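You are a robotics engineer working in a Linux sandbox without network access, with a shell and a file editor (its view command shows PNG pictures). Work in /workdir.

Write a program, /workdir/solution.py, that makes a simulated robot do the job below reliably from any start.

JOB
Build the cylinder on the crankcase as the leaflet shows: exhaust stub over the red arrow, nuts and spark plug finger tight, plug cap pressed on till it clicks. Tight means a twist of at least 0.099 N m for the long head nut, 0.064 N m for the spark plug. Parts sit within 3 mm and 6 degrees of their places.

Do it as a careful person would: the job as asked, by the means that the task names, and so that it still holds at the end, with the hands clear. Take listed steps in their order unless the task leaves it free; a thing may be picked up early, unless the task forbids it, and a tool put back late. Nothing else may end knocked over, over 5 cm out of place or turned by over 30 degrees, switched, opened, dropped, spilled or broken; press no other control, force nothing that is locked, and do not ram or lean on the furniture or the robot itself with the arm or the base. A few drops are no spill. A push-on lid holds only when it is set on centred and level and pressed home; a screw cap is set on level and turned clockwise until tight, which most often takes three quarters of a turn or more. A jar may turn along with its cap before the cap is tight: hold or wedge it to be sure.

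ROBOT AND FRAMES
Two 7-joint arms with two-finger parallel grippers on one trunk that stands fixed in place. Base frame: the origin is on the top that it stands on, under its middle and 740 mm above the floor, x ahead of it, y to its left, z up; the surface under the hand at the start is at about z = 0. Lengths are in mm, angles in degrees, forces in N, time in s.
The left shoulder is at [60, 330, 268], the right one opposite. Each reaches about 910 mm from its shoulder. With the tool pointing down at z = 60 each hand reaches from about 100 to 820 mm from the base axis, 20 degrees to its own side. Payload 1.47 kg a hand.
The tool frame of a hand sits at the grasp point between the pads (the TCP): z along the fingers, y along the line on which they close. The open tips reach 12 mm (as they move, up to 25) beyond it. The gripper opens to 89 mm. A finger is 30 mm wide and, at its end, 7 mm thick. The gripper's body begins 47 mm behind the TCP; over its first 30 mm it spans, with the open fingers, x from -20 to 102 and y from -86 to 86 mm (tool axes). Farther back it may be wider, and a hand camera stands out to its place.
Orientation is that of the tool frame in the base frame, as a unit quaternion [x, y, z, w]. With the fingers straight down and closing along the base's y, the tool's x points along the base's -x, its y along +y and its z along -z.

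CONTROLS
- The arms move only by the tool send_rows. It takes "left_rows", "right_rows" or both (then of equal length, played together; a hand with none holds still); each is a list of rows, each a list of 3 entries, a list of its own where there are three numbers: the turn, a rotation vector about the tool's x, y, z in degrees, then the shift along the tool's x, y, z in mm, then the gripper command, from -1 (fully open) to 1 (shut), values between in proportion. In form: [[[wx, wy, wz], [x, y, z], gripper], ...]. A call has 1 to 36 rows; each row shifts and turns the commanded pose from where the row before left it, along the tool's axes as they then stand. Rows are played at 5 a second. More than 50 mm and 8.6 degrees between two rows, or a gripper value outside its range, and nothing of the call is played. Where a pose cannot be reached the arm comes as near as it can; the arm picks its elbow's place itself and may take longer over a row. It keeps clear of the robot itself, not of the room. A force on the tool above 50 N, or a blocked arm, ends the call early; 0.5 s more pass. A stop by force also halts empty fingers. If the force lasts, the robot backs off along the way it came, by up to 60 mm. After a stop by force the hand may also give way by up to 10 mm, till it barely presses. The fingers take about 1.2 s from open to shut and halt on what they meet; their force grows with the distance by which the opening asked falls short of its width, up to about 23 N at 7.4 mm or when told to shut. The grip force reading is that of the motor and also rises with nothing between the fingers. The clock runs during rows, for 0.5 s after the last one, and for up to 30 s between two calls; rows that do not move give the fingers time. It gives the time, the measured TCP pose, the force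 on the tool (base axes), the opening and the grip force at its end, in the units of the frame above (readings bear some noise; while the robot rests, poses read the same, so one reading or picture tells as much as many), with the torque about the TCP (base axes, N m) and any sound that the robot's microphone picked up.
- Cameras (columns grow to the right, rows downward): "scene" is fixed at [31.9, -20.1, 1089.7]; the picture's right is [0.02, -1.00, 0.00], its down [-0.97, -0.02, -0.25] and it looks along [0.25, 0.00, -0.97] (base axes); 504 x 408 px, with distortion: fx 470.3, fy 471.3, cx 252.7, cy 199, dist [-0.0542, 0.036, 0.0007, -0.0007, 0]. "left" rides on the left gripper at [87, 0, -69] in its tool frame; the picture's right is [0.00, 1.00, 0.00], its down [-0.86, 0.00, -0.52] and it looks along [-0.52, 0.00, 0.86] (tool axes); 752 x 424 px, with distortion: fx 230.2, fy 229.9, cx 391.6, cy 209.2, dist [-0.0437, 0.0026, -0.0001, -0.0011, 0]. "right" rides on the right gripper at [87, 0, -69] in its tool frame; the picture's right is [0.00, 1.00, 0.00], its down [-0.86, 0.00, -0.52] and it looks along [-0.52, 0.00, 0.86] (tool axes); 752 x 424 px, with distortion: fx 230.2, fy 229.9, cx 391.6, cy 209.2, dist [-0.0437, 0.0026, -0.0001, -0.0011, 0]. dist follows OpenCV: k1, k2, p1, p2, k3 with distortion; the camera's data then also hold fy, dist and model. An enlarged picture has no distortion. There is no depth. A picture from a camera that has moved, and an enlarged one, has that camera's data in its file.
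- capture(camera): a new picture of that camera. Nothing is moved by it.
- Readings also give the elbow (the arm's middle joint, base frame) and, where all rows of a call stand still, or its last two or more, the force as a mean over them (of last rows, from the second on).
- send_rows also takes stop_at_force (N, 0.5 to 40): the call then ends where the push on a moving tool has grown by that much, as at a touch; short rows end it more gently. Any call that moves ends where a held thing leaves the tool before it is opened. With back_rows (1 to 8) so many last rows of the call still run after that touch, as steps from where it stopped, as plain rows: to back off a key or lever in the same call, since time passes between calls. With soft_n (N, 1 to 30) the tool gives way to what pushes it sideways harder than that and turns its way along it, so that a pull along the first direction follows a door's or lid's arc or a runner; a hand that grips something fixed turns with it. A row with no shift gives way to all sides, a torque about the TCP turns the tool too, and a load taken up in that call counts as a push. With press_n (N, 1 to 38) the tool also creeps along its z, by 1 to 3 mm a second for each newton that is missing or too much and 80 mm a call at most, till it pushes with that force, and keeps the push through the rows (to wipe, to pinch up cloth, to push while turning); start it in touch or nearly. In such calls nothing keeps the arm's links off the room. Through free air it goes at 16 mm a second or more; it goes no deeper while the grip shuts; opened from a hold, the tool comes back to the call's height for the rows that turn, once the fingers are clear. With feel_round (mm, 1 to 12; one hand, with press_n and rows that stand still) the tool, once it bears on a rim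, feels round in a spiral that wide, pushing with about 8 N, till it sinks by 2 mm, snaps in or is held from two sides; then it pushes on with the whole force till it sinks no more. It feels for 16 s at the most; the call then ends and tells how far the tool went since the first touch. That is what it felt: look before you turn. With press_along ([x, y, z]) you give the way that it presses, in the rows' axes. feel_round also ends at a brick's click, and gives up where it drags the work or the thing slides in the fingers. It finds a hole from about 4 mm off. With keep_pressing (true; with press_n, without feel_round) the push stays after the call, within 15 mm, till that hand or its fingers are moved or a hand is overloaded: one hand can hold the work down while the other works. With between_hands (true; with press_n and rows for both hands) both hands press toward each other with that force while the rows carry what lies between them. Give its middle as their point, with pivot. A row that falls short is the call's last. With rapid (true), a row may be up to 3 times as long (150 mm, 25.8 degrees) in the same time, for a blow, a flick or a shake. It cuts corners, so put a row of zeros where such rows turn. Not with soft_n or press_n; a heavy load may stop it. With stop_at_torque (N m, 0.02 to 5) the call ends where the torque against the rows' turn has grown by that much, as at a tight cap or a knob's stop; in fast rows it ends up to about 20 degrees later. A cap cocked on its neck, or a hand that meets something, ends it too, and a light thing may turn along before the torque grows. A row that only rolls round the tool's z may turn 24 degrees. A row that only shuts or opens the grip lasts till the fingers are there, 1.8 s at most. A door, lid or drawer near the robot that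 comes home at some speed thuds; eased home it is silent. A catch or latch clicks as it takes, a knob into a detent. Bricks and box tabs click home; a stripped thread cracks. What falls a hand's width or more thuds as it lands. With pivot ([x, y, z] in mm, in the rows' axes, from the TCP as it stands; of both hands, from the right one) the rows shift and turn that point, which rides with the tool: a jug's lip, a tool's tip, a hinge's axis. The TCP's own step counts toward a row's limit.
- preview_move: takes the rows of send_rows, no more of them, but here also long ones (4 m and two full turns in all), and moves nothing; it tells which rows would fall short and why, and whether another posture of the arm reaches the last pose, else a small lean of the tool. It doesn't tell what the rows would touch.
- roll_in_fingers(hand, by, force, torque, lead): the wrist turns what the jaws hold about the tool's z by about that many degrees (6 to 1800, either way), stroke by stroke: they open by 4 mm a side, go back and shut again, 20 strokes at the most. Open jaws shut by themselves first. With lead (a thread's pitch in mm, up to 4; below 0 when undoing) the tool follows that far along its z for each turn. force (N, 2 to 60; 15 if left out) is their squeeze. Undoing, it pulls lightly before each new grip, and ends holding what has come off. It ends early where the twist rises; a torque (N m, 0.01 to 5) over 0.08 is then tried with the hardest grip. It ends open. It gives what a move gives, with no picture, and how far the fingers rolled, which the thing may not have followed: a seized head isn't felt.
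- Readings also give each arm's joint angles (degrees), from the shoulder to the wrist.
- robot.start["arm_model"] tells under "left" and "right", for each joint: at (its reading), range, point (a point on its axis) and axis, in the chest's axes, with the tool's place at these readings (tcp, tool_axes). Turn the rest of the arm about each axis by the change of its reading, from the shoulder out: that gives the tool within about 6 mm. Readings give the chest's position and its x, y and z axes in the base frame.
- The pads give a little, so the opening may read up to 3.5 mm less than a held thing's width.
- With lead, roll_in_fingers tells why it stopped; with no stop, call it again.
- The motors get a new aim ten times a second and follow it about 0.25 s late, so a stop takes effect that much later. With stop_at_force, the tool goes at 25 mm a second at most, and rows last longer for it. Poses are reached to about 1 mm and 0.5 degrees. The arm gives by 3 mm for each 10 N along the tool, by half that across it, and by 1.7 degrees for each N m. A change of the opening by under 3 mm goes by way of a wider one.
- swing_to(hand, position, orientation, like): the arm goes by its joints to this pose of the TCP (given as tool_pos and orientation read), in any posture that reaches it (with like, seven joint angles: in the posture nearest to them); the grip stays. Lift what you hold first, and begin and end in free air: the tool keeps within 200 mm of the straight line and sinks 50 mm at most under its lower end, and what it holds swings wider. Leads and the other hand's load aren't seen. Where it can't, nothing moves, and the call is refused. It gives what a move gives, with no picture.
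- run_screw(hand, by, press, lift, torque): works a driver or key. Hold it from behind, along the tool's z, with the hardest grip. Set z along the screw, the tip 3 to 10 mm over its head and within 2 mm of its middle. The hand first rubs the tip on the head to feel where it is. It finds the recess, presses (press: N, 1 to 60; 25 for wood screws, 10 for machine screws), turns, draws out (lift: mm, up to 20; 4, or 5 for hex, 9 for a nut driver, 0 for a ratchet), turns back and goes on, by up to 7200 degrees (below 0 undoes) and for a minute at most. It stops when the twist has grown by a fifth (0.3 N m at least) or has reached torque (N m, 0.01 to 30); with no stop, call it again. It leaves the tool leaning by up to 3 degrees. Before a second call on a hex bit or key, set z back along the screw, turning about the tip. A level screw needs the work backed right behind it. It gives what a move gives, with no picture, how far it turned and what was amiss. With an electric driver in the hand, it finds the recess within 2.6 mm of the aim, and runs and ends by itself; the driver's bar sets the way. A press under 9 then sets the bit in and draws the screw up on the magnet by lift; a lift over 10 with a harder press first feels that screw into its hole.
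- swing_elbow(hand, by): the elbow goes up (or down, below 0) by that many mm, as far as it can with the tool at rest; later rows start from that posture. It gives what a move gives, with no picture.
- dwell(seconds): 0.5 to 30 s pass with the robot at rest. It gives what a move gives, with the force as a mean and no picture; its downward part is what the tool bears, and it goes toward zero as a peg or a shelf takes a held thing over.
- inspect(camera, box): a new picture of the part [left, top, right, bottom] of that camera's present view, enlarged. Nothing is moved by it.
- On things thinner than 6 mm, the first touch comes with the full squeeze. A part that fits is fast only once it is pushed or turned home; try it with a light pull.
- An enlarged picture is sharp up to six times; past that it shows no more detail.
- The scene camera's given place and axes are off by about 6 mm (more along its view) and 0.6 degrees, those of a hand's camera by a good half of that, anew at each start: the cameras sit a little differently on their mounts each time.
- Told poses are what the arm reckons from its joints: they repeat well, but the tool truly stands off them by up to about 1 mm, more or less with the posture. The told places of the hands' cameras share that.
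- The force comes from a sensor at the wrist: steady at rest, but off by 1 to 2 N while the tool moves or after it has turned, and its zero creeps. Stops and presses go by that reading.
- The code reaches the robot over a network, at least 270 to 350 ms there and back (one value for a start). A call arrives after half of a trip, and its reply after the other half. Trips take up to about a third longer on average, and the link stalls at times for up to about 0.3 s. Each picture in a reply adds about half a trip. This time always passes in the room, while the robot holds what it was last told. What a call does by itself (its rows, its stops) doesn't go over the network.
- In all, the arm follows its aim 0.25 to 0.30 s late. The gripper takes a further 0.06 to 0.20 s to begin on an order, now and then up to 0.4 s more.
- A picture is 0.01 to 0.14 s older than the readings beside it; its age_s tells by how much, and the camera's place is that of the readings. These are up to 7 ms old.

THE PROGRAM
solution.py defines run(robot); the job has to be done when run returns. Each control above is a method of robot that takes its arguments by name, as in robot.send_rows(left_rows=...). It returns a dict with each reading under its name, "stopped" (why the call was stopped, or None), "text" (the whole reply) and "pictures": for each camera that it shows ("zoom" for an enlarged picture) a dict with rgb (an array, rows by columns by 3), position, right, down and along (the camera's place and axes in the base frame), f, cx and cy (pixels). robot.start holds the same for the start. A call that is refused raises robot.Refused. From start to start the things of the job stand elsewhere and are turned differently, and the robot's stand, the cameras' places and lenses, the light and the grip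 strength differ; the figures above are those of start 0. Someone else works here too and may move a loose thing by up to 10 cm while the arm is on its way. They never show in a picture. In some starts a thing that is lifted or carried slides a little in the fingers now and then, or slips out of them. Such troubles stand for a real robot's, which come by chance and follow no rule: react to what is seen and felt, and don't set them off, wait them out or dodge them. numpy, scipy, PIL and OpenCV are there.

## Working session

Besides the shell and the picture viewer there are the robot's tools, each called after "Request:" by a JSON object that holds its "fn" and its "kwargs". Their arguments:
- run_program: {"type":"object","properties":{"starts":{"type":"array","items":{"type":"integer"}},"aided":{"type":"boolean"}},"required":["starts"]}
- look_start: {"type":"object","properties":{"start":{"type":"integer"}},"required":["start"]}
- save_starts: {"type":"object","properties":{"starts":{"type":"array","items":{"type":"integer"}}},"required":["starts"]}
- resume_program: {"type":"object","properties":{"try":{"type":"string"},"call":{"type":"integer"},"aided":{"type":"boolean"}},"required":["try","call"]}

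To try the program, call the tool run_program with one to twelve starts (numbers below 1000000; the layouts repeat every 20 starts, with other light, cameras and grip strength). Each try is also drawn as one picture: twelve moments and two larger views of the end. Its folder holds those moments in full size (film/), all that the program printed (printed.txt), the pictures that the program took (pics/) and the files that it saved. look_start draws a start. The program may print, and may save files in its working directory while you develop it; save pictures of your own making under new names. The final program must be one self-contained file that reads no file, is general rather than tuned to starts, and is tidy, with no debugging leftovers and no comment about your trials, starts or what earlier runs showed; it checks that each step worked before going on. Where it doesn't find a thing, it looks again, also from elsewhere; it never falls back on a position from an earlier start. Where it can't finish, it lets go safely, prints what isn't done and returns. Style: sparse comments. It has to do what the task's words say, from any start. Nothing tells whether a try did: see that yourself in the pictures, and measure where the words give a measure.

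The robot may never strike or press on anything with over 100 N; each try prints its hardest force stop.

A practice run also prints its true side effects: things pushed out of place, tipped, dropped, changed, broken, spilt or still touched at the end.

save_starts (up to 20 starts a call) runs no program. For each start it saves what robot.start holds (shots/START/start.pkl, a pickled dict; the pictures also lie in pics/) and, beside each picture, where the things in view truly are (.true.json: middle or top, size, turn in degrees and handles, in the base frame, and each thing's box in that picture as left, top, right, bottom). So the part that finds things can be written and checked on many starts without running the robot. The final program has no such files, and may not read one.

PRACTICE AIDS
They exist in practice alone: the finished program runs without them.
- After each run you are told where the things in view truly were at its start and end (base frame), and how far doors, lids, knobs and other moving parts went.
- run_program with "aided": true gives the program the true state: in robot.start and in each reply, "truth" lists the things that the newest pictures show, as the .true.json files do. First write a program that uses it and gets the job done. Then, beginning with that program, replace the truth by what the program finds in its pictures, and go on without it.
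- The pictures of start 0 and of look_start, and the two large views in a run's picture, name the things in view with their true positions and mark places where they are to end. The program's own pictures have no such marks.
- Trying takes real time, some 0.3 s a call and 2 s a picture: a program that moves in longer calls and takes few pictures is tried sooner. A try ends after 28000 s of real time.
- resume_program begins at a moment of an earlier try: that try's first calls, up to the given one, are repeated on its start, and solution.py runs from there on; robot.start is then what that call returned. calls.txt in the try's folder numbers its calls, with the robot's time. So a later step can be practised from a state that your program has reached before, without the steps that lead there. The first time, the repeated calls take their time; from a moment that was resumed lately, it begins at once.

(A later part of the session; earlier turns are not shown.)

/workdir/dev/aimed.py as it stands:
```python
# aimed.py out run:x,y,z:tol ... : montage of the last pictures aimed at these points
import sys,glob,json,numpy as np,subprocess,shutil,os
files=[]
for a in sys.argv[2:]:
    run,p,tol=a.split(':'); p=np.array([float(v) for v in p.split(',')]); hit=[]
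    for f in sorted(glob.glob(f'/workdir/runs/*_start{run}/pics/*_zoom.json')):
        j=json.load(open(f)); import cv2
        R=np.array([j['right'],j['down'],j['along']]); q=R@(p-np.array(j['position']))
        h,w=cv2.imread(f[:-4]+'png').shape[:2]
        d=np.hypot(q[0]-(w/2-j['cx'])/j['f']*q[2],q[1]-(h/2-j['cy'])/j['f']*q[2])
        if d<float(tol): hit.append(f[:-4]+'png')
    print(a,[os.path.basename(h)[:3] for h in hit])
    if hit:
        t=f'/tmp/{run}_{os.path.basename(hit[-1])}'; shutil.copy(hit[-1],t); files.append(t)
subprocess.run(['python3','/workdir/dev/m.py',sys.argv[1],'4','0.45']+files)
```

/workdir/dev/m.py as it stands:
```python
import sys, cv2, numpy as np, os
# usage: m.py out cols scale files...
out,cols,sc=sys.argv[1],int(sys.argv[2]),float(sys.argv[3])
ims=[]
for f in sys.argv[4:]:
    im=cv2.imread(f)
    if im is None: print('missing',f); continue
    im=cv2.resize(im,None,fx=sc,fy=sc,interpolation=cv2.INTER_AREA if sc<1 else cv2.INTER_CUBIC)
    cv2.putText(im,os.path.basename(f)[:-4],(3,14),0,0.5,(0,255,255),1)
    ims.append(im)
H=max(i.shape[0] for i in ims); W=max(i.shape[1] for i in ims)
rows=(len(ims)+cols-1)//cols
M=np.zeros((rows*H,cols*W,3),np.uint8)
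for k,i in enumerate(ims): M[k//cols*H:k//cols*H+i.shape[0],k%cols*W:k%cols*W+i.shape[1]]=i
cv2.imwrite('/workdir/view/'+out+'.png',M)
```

Request:
{"fn": "run_program", "kwargs": {"starts": [372,373,374,375,376,377,378,379,380,381,382,383], "aided": false}}

```text
start 372: the program ran to its end; ended at 1374 s after 441 calls; force stops 0; side effects: none; picture: runs/038_start372/film.png
truly, at the start (base frame, mm): green base gasket middle [233.0, 295.0, 18.0], turned -90.0 degrees; black cylinder barrel middle [359.0, 160.0, 43.0], turned -90.0 degrees; copper head gasket middle [360.0, 295.0, 18.0], turned -90.0 degrees; cylinder head middle [122.0, 131.0, 18.0], turned -66.0 degrees; hollow dowel middle [418.0, -28.0, 17.0], turned 158.0 degrees; hollow dowel middle [386.0, -93.0, 17.0], turned 17.0 degrees; head washer middle [210.0, -140.0, 18.0], turned -90.0 degrees; head washer middle [210.0, -195.0, 18.0], turned -90.0 degrees; head washer middle [210.0, -250.0, 18.0], turned -90.0 degrees; head washer middle [210.0, -305.0, 18.0], turned -90.0 degrees; long head nut middle [178.0, -113.0, 20.0], turned 7.0 degrees; long head nut middle [129.0, -121.0, 10.0], turned 105.0 degrees; long head nut middle [371.0, -180.0, 20.0], turned -144.0 degrees; long head nut middle [177.0, -150.0, 20.0], turned 95.0 degrees; spark plug middle [442.0, -294.0, 32.0], turned 149.0 degrees; red plug cap middle [239.0, -357.0, 38.0], turned -171.0 degrees
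truly, at the end (base frame, mm): green base gasket middle [249.0, -10.0, 73.0], turned -89.0 degrees; black cylinder barrel middle [243.0, -10.0, 106.0], turned -90.0 degrees; copper head gasket middle [250.0, -10.0, 140.0], turned -180.0 degrees; cylinder head middle [251.0, -9.0, 152.0], turned -90.0 degrees; hollow dowel middle [221.0, 19.0, 72.0], turned 53.0 degrees; head washer middle [221.0, 20.0, 165.0], turned -119.0 degrees; head washer middle [279.0, 20.0, 165.0], turned -76.0 degrees; head washer middle [221.0, -39.0, 165.0], turned -117.0 degrees; long head nut middle [221.0, 19.0, 176.0], turned 79.0 degrees; long head nut middle [279.0, 19.0, 176.0], turned -141.0 degrees; long head nut middle [221.0, -39.0, 176.0], turned -65.0 degrees; long head nut middle [279.0, -39.0, 176.0], turned -149.0 degrees; spark plug middle [251.0, -9.0, 173.0], turned -149.0 degrees; red plug cap middle [251.0, -9.0, 196.0], turned -134.0 degrees; crankcase stand middle [250.0, -10.0, 93.0], turned -90.0 degrees; cylinder leaflet middle [565.0, -35.0, 133.0], turned -95.0 degrees
the right arm stopped in row 5 (right hand): the held thing left the tool; the commanded pose is now the measured one; trying again
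the left arm stopped in row 10 (left hand): the held thing left the tool; the commanded pose is now the measured one; trying again
The cylinder is built.

start 373: the program ran to its end; ended at 1555 s after 494 calls; force stops 0; side effects: none; picture: runs/038_start373/film.png
truly, at the start (base frame, mm): green base gasket middle [283.0, 345.0, 18.0], turned -90.0 degrees; black cylinder barrel middle [362.0, 206.0, 43.0], turned -1.0 degrees; copper head gasket middle [410.0, 345.0, 18.0], turned -90.0 degrees; cylinder head middle [205.0, 228.0, 21.0], turned -102.0 degrees; hollow dowel middle [413.0, -367.0, 7.0], turned 56.0 degrees; hollow dowel middle [491.0, -269.0, 7.0], turned -38.0 degrees; head washer middle [260.0, -90.0, 18.0], turned -90.0 degrees; head washer middle [260.0, -145.0, 18.0], turned -90.0 degrees; head washer middle [260.0, -200.0, 18.0], turned -90.0 degrees; head washer middle [260.0, -255.0, 18.0], turned -90.0 degrees; long head nut middle [421.0, 87.0, 20.0], turned -61.0 degrees; long head nut middle [433.0, -194.0, 20.0], turned 41.0 degrees; long head nut middle [465.0, -54.0, 20.0], turned 134.0 degrees; long head nut middle [365.0, -281.0, 20.0], turned -70.0 degrees; spark plug middle [411.0, 46.0, 42.0], turned 36.0 degrees; red plug cap middle [182.0, -307.0, 10.0], turned 92.0 degrees
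truly, at the end (base frame, mm): green base gasket middle [300.0, 40.0, 73.0], turned -90.0 degrees; black cylinder barrel middle [293.0, 40.0, 106.0], turned -91.0 degrees; copper head gasket middle [301.0, 41.0, 140.0], turned -180.0 degrees; cylinder head middle [300.0, 40.0, 152.0], turned -90.0 degrees; hollow dowel middle [329.0, 11.0, 72.0], turned 128.0 degrees; hollow dowel middle [271.0, 69.0, 72.0], turned 7.0 degrees; head washer middle [271.0, 69.0, 165.0], turned -76.0 degrees; head washer middle [330.0, 11.0, 165.0], turned -37.0 degrees; head washer middle [329.0, 69.0, 165.0], turned -62.0 degrees; head washer middle [271.0, 11.0, 165.0], turned -75.0 degrees; long head nut middle [271.0, 69.0, 176.0], turned -8.0 degrees; long head nut middle [329.0, 69.0, 176.0], turned 96.0 degrees; long head nut middle [329.0, 11.0, 176.0], turned -74.0 degrees; long head nut middle [271.0, 11.0, 176.0], turned 70.0 degrees; spark plug middle [300.0, 40.0, 173.0], turned 51.0 degrees; red plug cap middle [300.0, 40.0, 196.0], turned 1.0 degrees
no hand can get at the washer; trying again
the washer is not where it was seen; trying again
the fingers missed the nut; trying again
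The cylinder is built.

start 374: the program ran to its end; ended at 1206 s after 396 calls; force stops 0; side effects: none; picture: runs/038_start374/film.png
truly, at the start (base frame, mm): green base gasket middle [283.0, 295.0, 18.0], turned -90.0 degrees; black cylinder barrel middle [447.0, 5.0, 43.0], turned -174.0 degrees; copper head gasket middle [410.0, 295.0, 18.0], turned -90.0 degrees; cylinder head middle [346.0, 145.0, 22.0], turned 137.0 degrees; hollow dowel middle [461.0, -200.0, 17.0], turned 80.0 degrees; hollow dowel middle [417.0, -238.0, 17.0], turned -55.0 degrees; head washer middle [260.0, -140.0, 18.0], turned -90.0 degrees; head washer middle [260.0, -195.0, 18.0], turned -90.0 degrees; head washer middle [260.0, -250.0, 18.0], turned -90.0 degrees; head washer middle [260.0, -305.0, 18.0], turned -90.0 degrees; long head nut middle [448.0, -111.0, 20.0], turned -108.0 degrees; long head nut middle [352.0, -347.0, 20.0], turned -163.0 degrees; long head nut middle [226.0, -225.0, 20.0], turned -17.0 degrees; long head nut middle [193.0, -150.0, 10.0], turned 76.0 degrees; spark plug middle [200.0, -266.0, 32.0], turned -91.0 degrees; red plug cap middle [164.0, -75.0, 28.0], turned -154.0 degrees
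truly, at the end (base frame, mm): green base gasket middle [300.0, -10.0, 73.0], turned -90.0 degrees; black cylinder barrel middle [292.0, -11.0, 106.0], turned -90.0 degrees; copper head gasket middle [300.0, -11.0, 140.0], turned -180.0 degrees; cylinder head middle [300.0, -10.0, 152.0], turned 90.0 degrees; hollow dowel middle [329.0, -39.0, 72.0], turned 98.0 degrees; hollow dowel middle [271.0, 19.0, 72.0], turned -20.0 degrees; head washer middle [271.0, 19.0, 165.0], turned -79.0 degrees; head washer middle [329.0, -39.0, 165.0], turned -75.0 degrees; head washer middle [329.0, 18.0, 165.0], turned -75.0 degrees; head washer middle [271.0, -39.0, 165.0], turned -76.0 degrees; long head nut middle [329.0, -39.0, 176.0], turned -16.0 degrees; long head nut middle [271.0, -39.0, 176.0], turned -23.0 degrees; long head nut middle [329.0, 19.0, 176.0], turned 99.0 degrees; long head nut middle [271.0, 19.0, 176.0], turned -77.0 degrees; spark plug middle [300.0, -10.0, 173.0], turned -75.0 degrees; red plug cap middle [300.0, -10.0, 196.0], turned -138.0 degrees
The cylinder is built.

start 375: the program ran to its end; ended at 1256 s after 394 calls; force stops 0; side effects: none; picture: runs/038_start375/film.png
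truly, at the start (base frame, mm): green base gasket middle [283.0, 345.0, 18.0], turned -90.0 degrees; black cylinder barrel middle [422.0, 200.0, 43.0], turned 139.0 degrees; copper head gasket middle [410.0, 345.0, 18.0], turned -90.0 degrees; cylinder head middle [218.0, 214.0, 22.0], turned 63.0 degrees; hollow dowel middle [166.0, -240.0, 7.0], turned -110.0 degrees; hollow dowel middle [415.0, -357.0, 7.0], turned -102.0 degrees; head washer middle [260.0, -90.0, 18.0], turned -90.0 degrees; head washer middle [260.0, -145.0, 18.0], turned -90.0 degrees; head washer middle [260.0, -200.0, 18.0], turned -90.0 degrees; head washer middle [260.0, -255.0, 18.0], turned -90.0 degrees; long head nut middle [163.0, 58.0, 10.0], turned 165.0 degrees; long head nut middle [448.0, 90.0, 20.0], turned 110.0 degrees; long head nut middle [334.0, -267.0, 20.0], turned 46.0 degrees; long head nut middle [466.0, -184.0, 20.0], turned -60.0 degrees; spark plug middle [357.0, -135.0, 42.0], turned 164.0 degrees; red plug cap middle [342.0, -339.0, 38.0], turned -31.0 degrees
truly, at the end (base frame, mm): green base gasket middle [300.0, 41.0, 73.0], turned -89.0 degrees; black cylinder barrel middle [292.0, 40.0, 106.0], turned -89.0 degrees; copper head gasket middle [299.0, 40.0, 140.0], turned -180.0 degrees; cylinder head middle [300.0, 41.0, 152.0], turned 90.0 degrees; hollow dowel middle [271.0, 70.0, 72.0], turned -55.0 degrees; head washer middle [270.0, 70.0, 165.0], turned -75.0 degrees; head washer middle [328.0, 12.0, 165.0], turned -74.0 degrees; head washer middle [329.0, 70.0, 165.0], turned -57.0 degrees; head washer middle [271.0, 12.0, 165.0], turned -75.0 degrees; long head nut middle [271.0, 70.0, 176.0], turned -73.0 degrees; long head nut middle [329.0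, 12.0, 176.0], turned -175.0 degrees; long head nut middle [271.0, 12.0, 176.0], turned -155.0 degrees; long head nut middle [329.0, 70.0, 176.0], turned 61.0 degrees; spark plug middle [300.0, 41.0, 173.0], turned -162.0 degrees; red plug cap middle [300.0, 41.0, 196.0], turned 29.0 degrees; crankcase stand middle [300.0, 41.0, 93.0], turned -90.0 degrees
The cylinder is built.

start 376: the program ran to its end; ended at 1462 s after 513 calls; force stops 0; side effects: none; picture: runs/038_start376/film.png
truly, at the start (base frame, mm): green base gasket middle [233.0, 295.0, 18.0], turned -90.0 degrees; black cylinder barrel middle [279.0, 140.0, 43.0], turned 10.0 degrees; copper head gasket middle [360.0, 295.0, 18.0], turned -90.0 degrees; cylinder head middle [123.0, 155.0, 18.0], turned -19.0 degrees; hollow dowel middle [112.0, -264.0, 7.0], turned -139.0 degrees; hollow dowel middle [171.0, -334.0, 17.0], turned -108.0 degrees; head washer middle [210.0, -140.0, 18.0], turned -90.0 degrees; head washer middle [210.0, -195.0, 18.0], turned -90.0 degrees; head washer middle [210.0, -250.0, 18.0], turned -90.0 degrees; head washer middle [210.0, -305.0, 18.0], turned -90.0 degrees; long head nut middle [413.0, -344.0, 20.0], turned -100.0 degrees; long head nut middle [261.0, -358.0, 20.0], turned 162.0 degrees; long head nut middle [411.0, -174.0, 20.0], turned 110.0 degrees; long head nut middle [258.0, -191.0, 20.0], turned 89.0 degrees; spark plug middle [388.0, -111.0, 42.0], turned -83.0 degrees; red plug cap middle [456.0, -21.0, 21.0], turned 155.0 degrees
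truly, at the end (base frame, mm): green base gasket middle [249.0, -10.0, 73.0], turned -89.0 degrees; black cylinder barrel middle [242.0, -10.0, 106.0], turned -89.0 degrees; copper head gasket middle [249.0, -9.0, 140.0], turned -180.0 degrees; cylinder head middle [250.0, -9.0, 152.0], turned 91.0 degrees; hollow dowel middle [220.0, 19.0, 72.0], turned -58.0 degrees; head washer middle [221.0, 20.0, 165.0], turned -74.0 degrees; head washer middle [279.0, -38.0, 165.0], turned -76.0 degrees; head washer middle [279.0, 20.0, 165.0], turned -75.0 degrees; head washer middle [221.0, -38.0, 165.0], turned -75.0 degrees; long head nut middle [221.0, -39.0, 176.0], turned 44.0 degrees; long head nut middle [279.0, 20.0, 176.0], turned -78.0 degrees; long head nut middle [279.0, -38.0, 176.0], turned -162.0 degrees; long head nut middle [221.0, 19.0, 176.0], turned 167.0 degrees; spark plug middle [250.0, -9.0, 173.0], turned -67.0 degrees; red plug cap middle [250.0, -9.0, 196.0], turned 94.0 degrees; crankcase stand middle [250.0, -9.0, 93.0], turned -90.0 degrees
the fingers met something on their way to the dowel; trying again
The cylinder is built.

start 377: the program ran to its end; ended at 1834 s after 607 calls; force stops 0; side effects: none; picture: runs/038_start377/film.png
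truly, at the start (base frame, mm): green base gasket middle [283.0, 345.0, 18.0], turned -90.0 degrees; black cylinder barrel middle [409.0, 210.0, 43.0], turned -90.0 degrees; copper head gasket middle [410.0, 345.0, 18.0], turned -90.0 degrees; cylinder head middle [172.0, 201.0, 17.0], turned -88.0 degrees; hollow dowel middle [356.0, -301.0, 17.0], turned -69.0 degrees; hollow dowel middle [204.0, -119.0, 7.0], turned -100.0 degrees; head washer middle [260.0, -90.0, 18.0], turned -90.0 degrees; head washer middle [260.0, -145.0, 18.0], turned -90.0 degrees; head washer middle [260.0, -200.0, 18.0], turned -90.0 degrees; head washer middle [260.0, -255.0, 18.0], turned -90.0 degrees; long head nut middle [196.0, -301.0, 10.0], turned -106.0 degrees; long head nut middle [451.0, 103.0, 20.0], turned 112.0 degrees; long head nut middle [342.0, -331.0, 20.0], turned 0.0 degrees; long head nut middle [177.0, -63.0, 10.0], turned -122.0 degrees; spark plug middle [513.0, -167.0, 16.0], turned 149.0 degrees; red plug cap middle [223.0, -82.0, 38.0], turned 151.0 degrees
truly, at the end (base frame, mm): green base gasket middle [298.0, 41.0, 73.0], turned -90.0 degrees; black cylinder barrel middle [291.0, 41.0, 106.0], turned -91.0 degrees; copper head gasket middle [298.0, 41.0, 140.0], turned 180.0 degrees; cylinder head middle [298.0, 41.0, 152.0], turned -91.0 degrees; hollow dowel middle [327.0, 11.0, 72.0], turned 5.0 degrees; hollow dowel middle [270.0, 70.0, 72.0], turned -60.0 degrees; head washer middle [270.0, 70.0, 165.0], turned -76.0 degrees; head washer middle [327.0, 11.0, 165.0], turned -76.0 degrees; head washer middle [327.0, 69.0, 165.0], turned -61.0 degrees; head washer middle [269.0, 12.0, 165.0], turned -75.0 degrees; long head nut middle [328.0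, 69.0, 176.0], turned -7.0 degrees; long head nut middle [327.0, 11.0, 176.0], turned -177.0 degrees; long head nut middle [269.0, 12.0, 176.0], turned 144.0 degrees; long head nut middle [270.0, 70.0, 176.0], turned -1.0 degrees; spark plug middle [298.0, 41.0, 173.0], turned 119.0 degrees; red plug cap middle [298.0, 41.0, 196.0], turned 166.0 degrees
The cylinder is built.

start 378: the program ran to its end; ended at 1243 s after 404 calls; force stops 0; side effects: none; picture: runs/038_start378/film.png
truly, at the start (base frame, mm): green base gasket middle [283.0, 345.0, 18.0], turned -90.0 degrees; black cylinder barrel middle [409.0, 210.0, 43.0], turned -90.0 degrees; copper head gasket middle [410.0, 345.0, 18.0], turned -90.0 degrees; cylinder head middle [202.0, 205.0, 21.0], turned -52.0 degrees; hollow dowel middle [450.0, 68.0, 17.0], turned 117.0 degrees; hollow dowel middle [177.0, 51.0, 7.0], turned 126.0 degrees; head washer middle [260.0, -90.0, 18.0], turned -90.0 degrees; head washer middle [260.0, -145.0, 18.0], turned -90.0 degrees; head washer middle [260.0, -200.0, 18.0], turned -90.0 degrees; head washer middle [260.0, -255.0, 18.0], turned -90.0 degrees; long head nut middle [419.0, -34.0, 20.0], turned -8.0 degrees; long head nut middle [172.0, -189.0, 10.0], turned -147.0 degrees; long head nut middle [314.0, -111.0, 20.0], turned 146.0 degrees; long head nut middle [424.0, -232.0, 20.0], turned 158.0 degrees; spark plug middle [441.0, -171.0, 42.0], turned -155.0 degrees; red plug cap middle [447.0, 12.0, 38.0], turned 80.0 degrees
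truly, at the end (base frame, mm): green base gasket middle [298.0, 40.0, 73.0], turned -90.0 degrees; black cylinder barrel middle [292.0, 40.0, 106.0], turned -90.0 degrees; copper head gasket middle [299.0, 40.0, 140.0], turned 179.0 degrees; cylinder head middle [300.0, 40.0, 152.0], turned -90.0 degrees; hollow dowel middle [328.0, 11.0, 72.0], turned 120.0 degrees; hollow dowel middle [270.0, 69.0, 72.0], turned 113.0 degrees; head washer middle [271.0, 69.0, 165.0], turned -76.0 degrees; head washer middle [329.0, 11.0, 165.0], turned -75.0 degrees; head washer middle [328.0, 69.0, 165.0], turned -60.0 degrees; head washer middle [270.0, 12.0, 165.0], turned -74.0 degrees; long head nut middle [328.0, 11.0, 176.0], turned 105.0 degrees; long head nut middle [328.0, 69.0, 176.0], turned -35.0 degrees; long head nut middle [270.0, 69.0, 176.0], turned -119.0 degrees; long head nut middle [270.0, 11.0, 176.0], turned -113.0 degrees; spark plug middle [300.0, 40.0, 173.0], turned -151.0 degrees; red plug cap middle [300.0, 40.0, 196.0], turned 65.0 degrees
the dowel would not go on; trying again
The cylinder is built.

start 379: the program ran to its end; ended at 1329 s after 434 calls; force stops 0; side effects: none; picture: runs/038_start379/film.png
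truly, at the start (base frame, mm): green base gasket middle [283.0, 245.0, 18.0], turned -90.0 degrees; black cylinder barrel middle [409.0, 110.0, 43.0], turned -90.0 degrees; copper head gasket middle [410.0, 245.0, 18.0], turned -90.0 degrees; cylinder head middle [205.0, 111.0, 21.0], turned 108.0 degrees; hollow dowel middle [452.0, -36.0, 17.0], turned -155.0 degrees; hollow dowel middle [349.0, -199.0, 17.0], turned 10.0 degrees; head washer middle [260.0, -190.0, 18.0], turned -90.0 degrees; head washer middle [260.0, -245.0, 18.0], turned -90.0 degrees; head washer middle [260.0, -300.0, 18.0], turned -90.0 degrees; head washer middle [260.0, -355.0, 18.0], turned -90.0 degrees; long head nut middle [491.0, 24.0, 10.0], turned 45.0 degrees; long head nut middle [190.0, -390.0, 7.0], turned -80.0 degrees; long head nut middle [425.0, -228.0, 20.0], turned 104.0 degrees; long head nut middle [421.0, -305.0, 20.0], turned 28.0 degrees; spark plug middle [354.0, -167.0, 42.0], turned -168.0 degrees; red plug cap middle [212.0, -422.0, 38.0], turned -51.0 degrees
truly, at the end (base frame, mm): green base gasket middle [300.0, -60.0, 73.0], turned -90.0 degrees; black cylinder barrel middle [291.0, -59.0, 106.0], turned -90.0 degrees; copper head gasket middle [299.0, -59.0, 140.0], turned -90.0 degrees; cylinder head middle [298.0, -60.0, 152.0], turned 90.0 degrees; hollow dowel middle [328.0, -89.0, 72.0], turned -146.0 degrees; hollow dowel middle [270.0, -31.0, 72.0], turned 27.0 degrees; head washer middle [270.0, -30.0, 165.0], turned -76.0 degrees; head washer middle [327.0, -89.0, 165.0], turned -76.0 degrees; head washer middle [328.0, -30.0, 165.0], turned -74.0 degrees; head washer middle [270.0, -88.0, 165.0], turned -74.0 degrees; long head nut middle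 [328.0, -89.0, 176.0], turned -171.0 degrees; long head nut middle [270.0, -89.0, 176.0], turned 82.0 degrees; long head nut middle [270.0, -31.0, 176.0], turned -166.0 degrees; long head nut middle [328.0, -31.0, 176.0], turned 159.0 degrees; spark plug middle [298.0, -60.0, 173.0], turned -149.0 degrees; red plug cap middle [298.0, -60.0, 196.0], turned 9.0 degrees
The cylinder is built.

start 380: the program ran to its end; ended at 1544 s after 516 calls; force stops 0; side effects: none; picture: runs/038_start380/film.png
truly, at the start (base frame, mm): green base gasket middle [233.0, 295.0, 18.0], turned -90.0 degrees; black cylinder barrel middle [359.0, 160.0, 43.0], turned -90.0 degrees; copper head gasket middle [360.0, 295.0, 18.0], turned -90.0 degrees; cylinder head middle [233.0, 173.0, 22.0], turned 122.0 degrees; hollow dowel middle [150.0, 40.0, 7.0], turned -176.0 degrees; hollow dowel middle [363.0, 17.0, 17.0], turned -82.0 degrees; head washer middle [210.0, -140.0, 18.0], turned -90.0 degrees; head washer middle [210.0, -195.0, 18.0], turned -90.0 degrees; head washer middle [210.0, -250.0, 18.0], turned -90.0 degrees; head washer middle [210.0, -305.0, 18.0], turned -90.0 degrees; long head nut middle [142.0, -271.0, 7.0], turned 82.0 degrees; long head nut middle [307.0, -322.0, 20.0], turned 155.0 degrees; long head nut middle [457.0, -356.0, 7.0], turned 87.0 degrees; long head nut middle [413.0, -17.0, 20.0], turned 122.0 degrees; spark plug middle [138.0, -126.0, 32.0], turned 120.0 degrees; red plug cap middle [332.0, -173.0, 38.0], turned 31.0 degrees
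truly, at the end (base frame, mm): green base gasket middle [250.0, -10.0, 73.0], turned -90.0 degrees; black cylinder barrel middle [243.0, -10.0, 106.0], turned -90.0 degrees; copper head gasket middle [251.0, -9.0, 140.0], turned 180.0 degrees; cylinder head middle [250.0, -11.0, 152.0], turned 90.0 degrees; head washer middle [221.0, 19.0, 165.0], turned -76.0 degrees; head washer middle [280.0, 19.0, 165.0], turned -75.0 degrees; head washer middle [221.0, -39.0, 165.0], turned -74.0 degrees; long head nut middle [221.0, -39.0, 176.0], turned 84.0 degrees; long head nut middle [279.0, -39.0, 176.0], turned -104.0 degrees; long head nut middle [279.0, 19.0, 176.0], turned 21.0 degrees; long head nut middle [221.0, 19.0, 176.0], turned 145.0 degrees; spark plug middle [250.0, -11.0, 173.0], turned 134.0 degrees; red plug cap middle [250.0, -11.0, 196.0], turned 30.0 degrees; crankcase stand middle [250.0, -10.0, 93.0], turned -90.0 degrees; cylinder parts board middle [295.0, -10.0, 12.0], turned -90.0 degrees; cylinder leaflet middle [570.0, -61.0, 133.0], turned -91.0 degrees
the fingers met something on their way to the nut; trying again
The cylinder is built.

start 381: the program ran to its end; ended at 1234 s after 392 calls; force stops 0; side effects: none; picture: runs/038_start381/film.png
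truly, at the start (base frame, mm): green base gasket middle [283.0, 245.0, 18.0], turned -90.0 degrees; black cylinder barrel middle [441.0, 55.0, 43.0], turned 90.0 degrees; copper head gasket middle [410.0, 245.0, 18.0], turned -90.0 degrees; cylinder head middle [201.0, 124.0, 21.0], turned 117.0 degrees; hollow dowel middle [261.0, -423.0, 17.0], turned -162.0 degrees; hollow dowel middle [346.0, -235.0, 17.0], turned -34.0 degrees; head washer middle [260.0, -190.0, 18.0], turned -90.0 degrees; head washer middle [260.0, -245.0, 18.0], turned -90.0 degrees; head washer middle [260.0, -300.0, 18.0], turned -90.0 degrees; head washer middle [260.0, -355.0, 18.0], turned -90.0 degrees; long head nut middle [290.0, -255.0, 20.0], turned 167.0 degrees; long head nut middle [437.0, -243.0, 20.0], turned 124.0 degrees; long head nut middle [302.0, -165.0, 20.0], turned -81.0 degrees; long head nut middle [222.0, -204.0, 20.0], turned 114.0 degrees; spark plug middle [501.0, -301.0, 32.0], turned 160.0 degrees; red plug cap middle [453.0, -131.0, 38.0], turned 8.0 degrees
truly, at the end (base frame, mm): green base gasket middle [299.0, -62.0, 73.0], turned -91.0 degrees; black cylinder barrel middle [291.0, -61.0, 106.0], turned -90.0 degrees; copper head gasket middle [300.0, -61.0, 140.0], turned -90.0 degrees; cylinder head middle [299.0, -62.0, 152.0], turned 90.0 degrees; hollow dowel middle [328.0, -90.0, 72.0], turned -52.0 degrees; hollow dowel middle [270.0, -32.0, 72.0], turned 2.0 degrees; head washer middle [271.0, -32.0, 165.0], turned -76.0 degrees; head washer middle [328.0, -90.0, 165.0], turned -76.0 degrees; head washer middle [329.0, -33.0, 165.0], turned -76.0 degrees; head washer middle [270.0, -90.0, 165.0], turned -65.0 degrees; long head nut middle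 [328.0, -32.0, 176.0], turned -93.0 degrees; long head nut middle [270.0, -90.0, 176.0], turned -96.0 degrees; long head nut middle [270.0, -32.0, 176.0], turned 13.0 degrees; long head nut middle [328.0, -90.0, 176.0], turned -72.0 degrees; spark plug middle [299.0, -62.0, 173.0], turned -144.0 degrees; red plug cap middle [299.0, -62.0, 197.0], turned 22.0 degrees
The cylinder is built.

start 382: the program ran to its end; ended at 1533 s after 410 calls; force stops 0; side effects: none; picture: runs/038_start382/film.png
truly, at the start (base frame, mm): green base gasket middle [283.0, 295.0, 18.0], turned -90.0 degrees; black cylinder barrel middle [409.0, 160.0, 43.0], turned -90.0 degrees; copper head gasket middle [410.0, 295.0, 18.0], turned -90.0 degrees; cylinder head middle [237.0, 174.0, 22.0], turned 131.0 degrees; hollow dowel middle [224.0, -338.0, 17.0], turned -136.0 degrees; hollow dowel middle [273.0, -103.0, 17.0], turned -151.0 degrees; head washer middle [260.0, -140.0, 18.0], turned -90.0 degrees; head washer middle [260.0, -195.0, 18.0], turned -90.0 degrees; head washer middle [260.0, -250.0, 18.0], turned -90.0 degrees; head washer middle [260.0, -305.0, 18.0], turned -90.0 degrees; long head nut middle [356.0, -187.0, 20.0], turned 125.0 degrees; long head nut middle [473.0, -233.0, 20.0], turned 65.0 degrees; long head nut middle [177.0, -336.0, 10.0], turned 8.0 degrees; long head nut middle [163.0, -154.0, 10.0], turned -73.0 degrees; spark plug middle [413.0, -88.0, 42.0], turned 57.0 degrees; red plug cap middle [241.0, -382.0, 38.0], turned -178.0 degrees
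truly, at the end (base frame, mm): green base gasket middle [300.0, -10.0, 73.0], turned -90.0 degrees; black cylinder barrel middle [292.0, -10.0, 106.0], turned -89.0 degrees; copper head gasket middle [300.0, -10.0, 140.0], turned -180.0 degrees; cylinder head middle [300.0, -10.0, 152.0], turned 90.0 degrees; hollow dowel middle [271.0, 19.0, 72.0], turned -142.0 degrees; head washer middle [271.0, 19.0, 165.0], turned -112.0 degrees; head washer middle [329.0, -39.0, 165.0], turned -68.0 degrees; head washer middle [329.0, 20.0, 165.0], turned -74.0 degrees; head washer middle [271.0, -38.0, 165.0], turned -75.0 degrees; long head nut middle [271.0, 19.0, 176.0], turned -151.0 degrees; long head nut middle [329.0, 19.0, 176.0], turned -169.0 degrees; long head nut middle [271.0, -39.0, 176.0], turned 144.0 degrees; long head nut middle [329.0, -39.0, 176.0], turned 47.0 degrees; spark plug middle [300.0, -10.0, 173.0], turned 79.0 degrees; red plug cap middle [300.0, -10.0, 196.0], turned -119.0 degrees; crankcase stand middle [300.0, -10.0, 93.0], turned -90.0 degrees
The cylinder is built.

start 383: the program ran to its end; ended at 1314 s after 422 calls; force stops 0; side effects: none; picture: runs/038_start383/film.png
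truly, at the start (base frame, mm): green base gasket middle [283.0, 395.0, 18.0], turned -90.0 degrees; black cylinder barrel middle [409.0, 260.0, 43.0], turned -90.0 degrees; copper head gasket middle [410.0, 395.0, 18.0], turned -90.0 degrees; cylinder head middle [201.0, 249.0, 21.0], turned -115.0 degrees; hollow dowel middle [359.0, -11.0, 17.0], turned 50.0 degrees; hollow dowel middle [299.0, -144.0, 17.0], turned -46.0 degrees; head washer middle [260.0, -40.0, 18.0], turned -90.0 degrees; head washer middle [260.0, -95.0, 18.0], turned -90.0 degrees; head washer middle [260.0, -150.0, 18.0], turned -90.0 degrees; head washer middle [260.0, -205.0, 18.0], turned -90.0 degrees; long head nut middle [338.0, -269.0, 20.0], turned -109.0 degrees; long head nut middle [180.0, 164.0, 10.0], turned 56.0 degrees; long head nut middle [470.0, 67.0, 20.0], turned -131.0 degrees; long head nut middle [402.0, -319.0, 7.0], turned 76.0 degrees; spark plug middle [213.0, -66.0, 42.0], turned -105.0 degrees; red plug cap middle [290.0, -263.0, 38.0], turned -79.0 degrees
truly, at the end (base frame, mm): green base gasket middle [302.0, 89.0, 73.0], turned 180.0 degrees; black cylinder barrel middle [294.0, 88.0, 106.0], turned -90.0 degrees; copper head gasket middle [301.0, 88.0, 140.0], turned -179.0 degrees; cylinder head middle [302.0, 87.0, 152.0], turned -90.0 degrees; hollow dowel middle [331.0, 59.0, 72.0], turned 6.0 degrees; hollow dowel middle [273.0, 117.0, 72.0], turned -30.0 degrees; head washer middle [273.0, 117.0, 165.0], turned -77.0 degrees; head washer middle [330.0, 59.0, 165.0], turned -90.0 degrees; head washer middle [330.0, 117.0, 165.0], turned -76.0 degrees; head washer middle [272.0, 59.0, 165.0], turned -75.0 degrees; long head nut middle [330.0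, 117.0, 176.0], turned 23.0 degrees; long head nut middle [272.0, 117.0, 176.0], turned 133.0 degrees; long head nut middle [330.0, 59.0, 176.0], turned -29.0 degrees; long head nut middle [272.0, 59.0, 176.0], turned 33.0 degrees; spark plug middle [302.0, 87.0, 173.0], turned -96.0 degrees; red plug cap middle [302.0, 87.0, 197.0], turned -49.0 degrees
The cylinder is built.
```

```bash
cd /workdir; python3 dev/aimed.py dow2 372:279,-39,72:5 375:329,11,72:5 376:279,-39,72:5 380:221,19,72:5 380:279,-39,72:5 382:329,-39,72:5 372:279,-39,175:3 380:279,-39,175:3 381:299,-62,196:4 383:302,87,196:4 372:251,-9,196:4 377:298,41,196:4; cd runs/038_start372/pics; python3 /workdir/dev/m.py r372 8 0.24 $(ls *_zoom.png | awk '{n=substr($1,1,3)+0; if(n>=55)print}')
```

```text
372:279,-39,72:5 ['089']
375:329,11,72:5 ['100']
376:279,-39,72:5 []
380:221,19,72:5 ['069']
380:279,-39,72:5 ['091']
382:329,-39,72:5 ['098']
372:279,-39,175:3 ['291', '326']
380:279,-39,175:3 ['284']
381:299,-62,196:4 ['109', '448']
383:302,87,196:4 ['108', '142', '477']
372:251,-9,196:4 ['160', '499']
377:298,41,196:4 ['148', '257']
```

View /workdir/view/dow2.png

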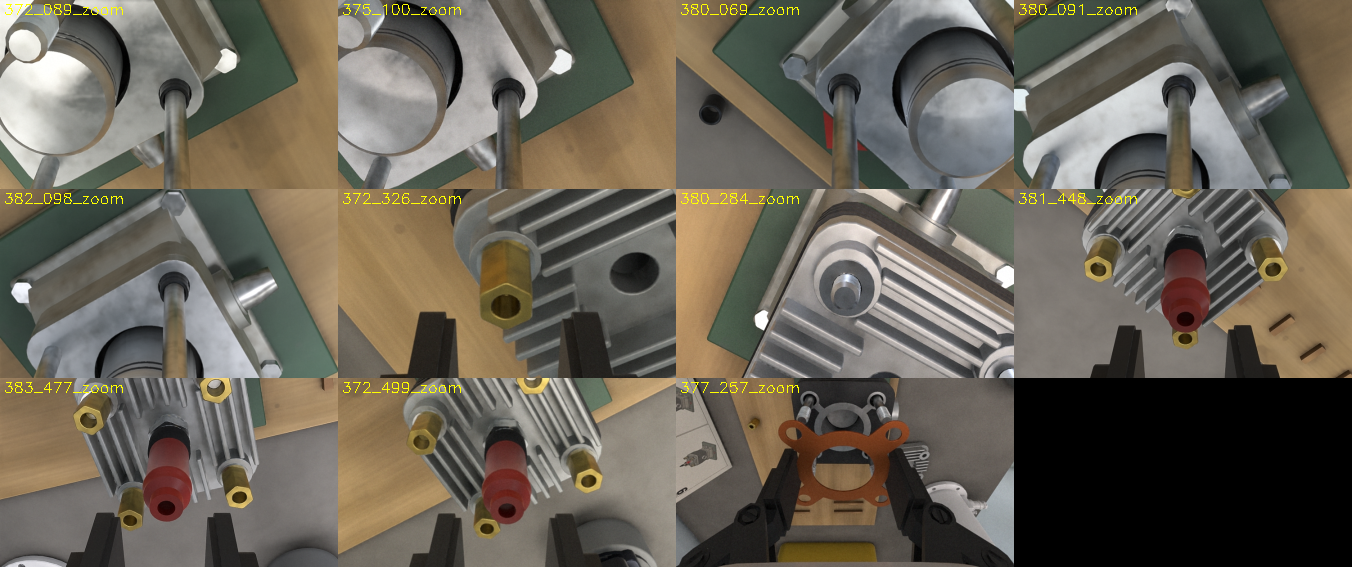

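View /workdir/view/r372.png

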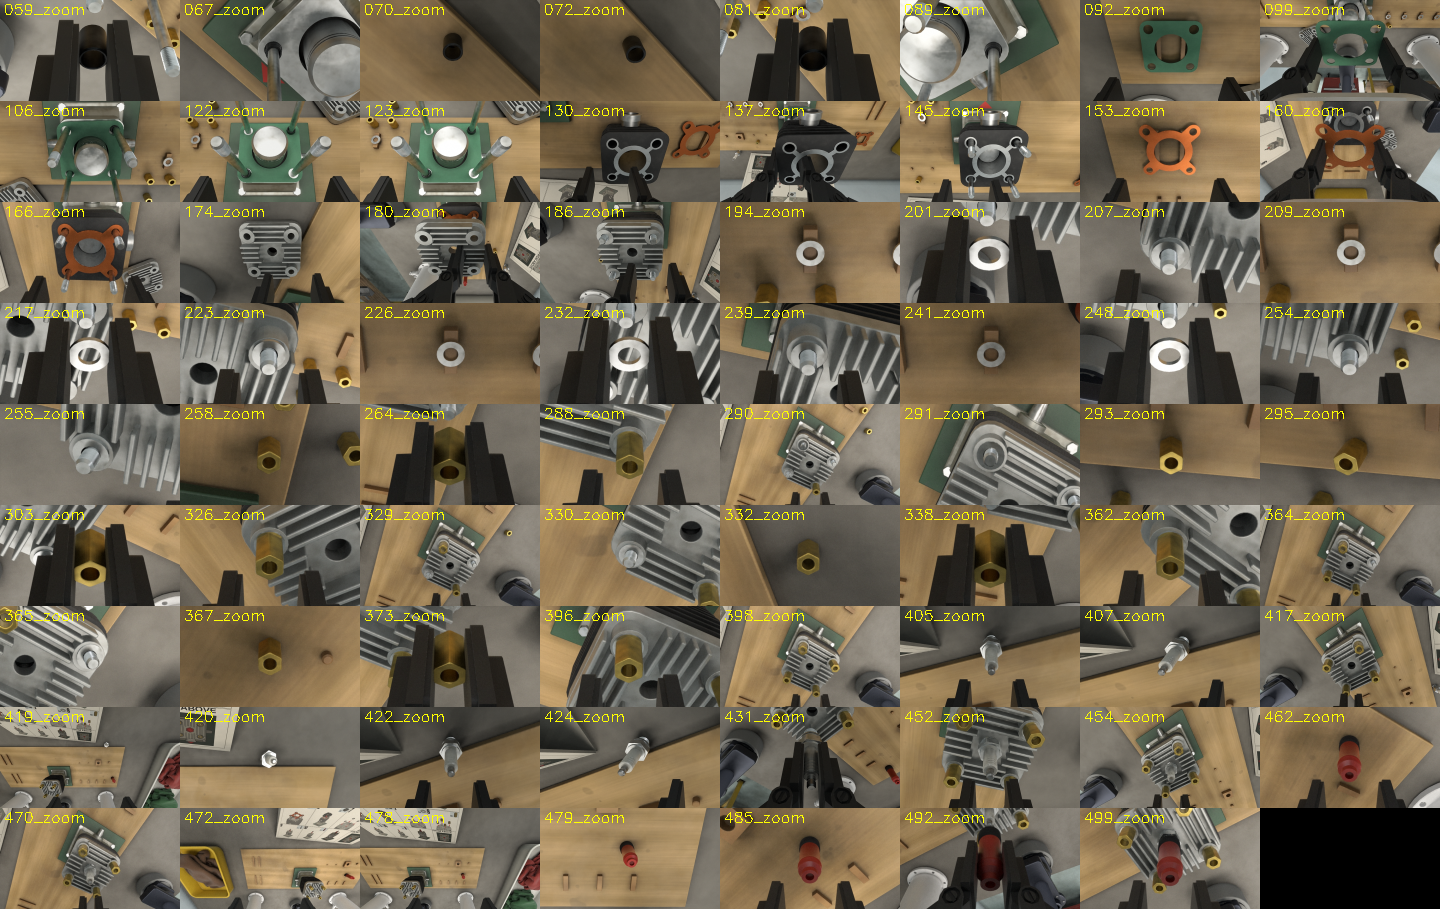

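```bash
cd /workdir && python3 dev/aimed.py dow3 376:279,-39,72:12 376:221,19,72:12; cd runs/038_start376/pics; python3 /workdir/dev/m.py dow3 5 0.36 $(ls *_zoom.png | awk '{n=substr($1,1,3)+0; if(n>=60&&n<=200)print}'); cd /workdir; cmp solution.py runs/038_start383/solution.py && cmp solution.py runs/036_start360/solution.py && echo "final file = tested file"
```

```text
376:279,-39,72:12 ['185']
376:221,19,72:12 ['138', '319']
final file = tested file
```

View /workdir/view/dow3.png

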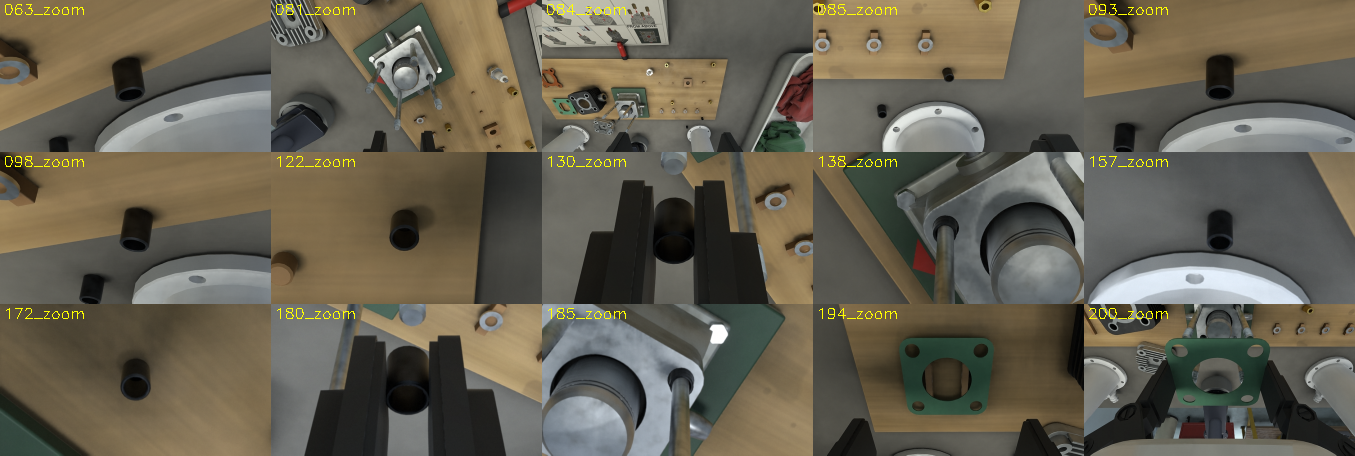

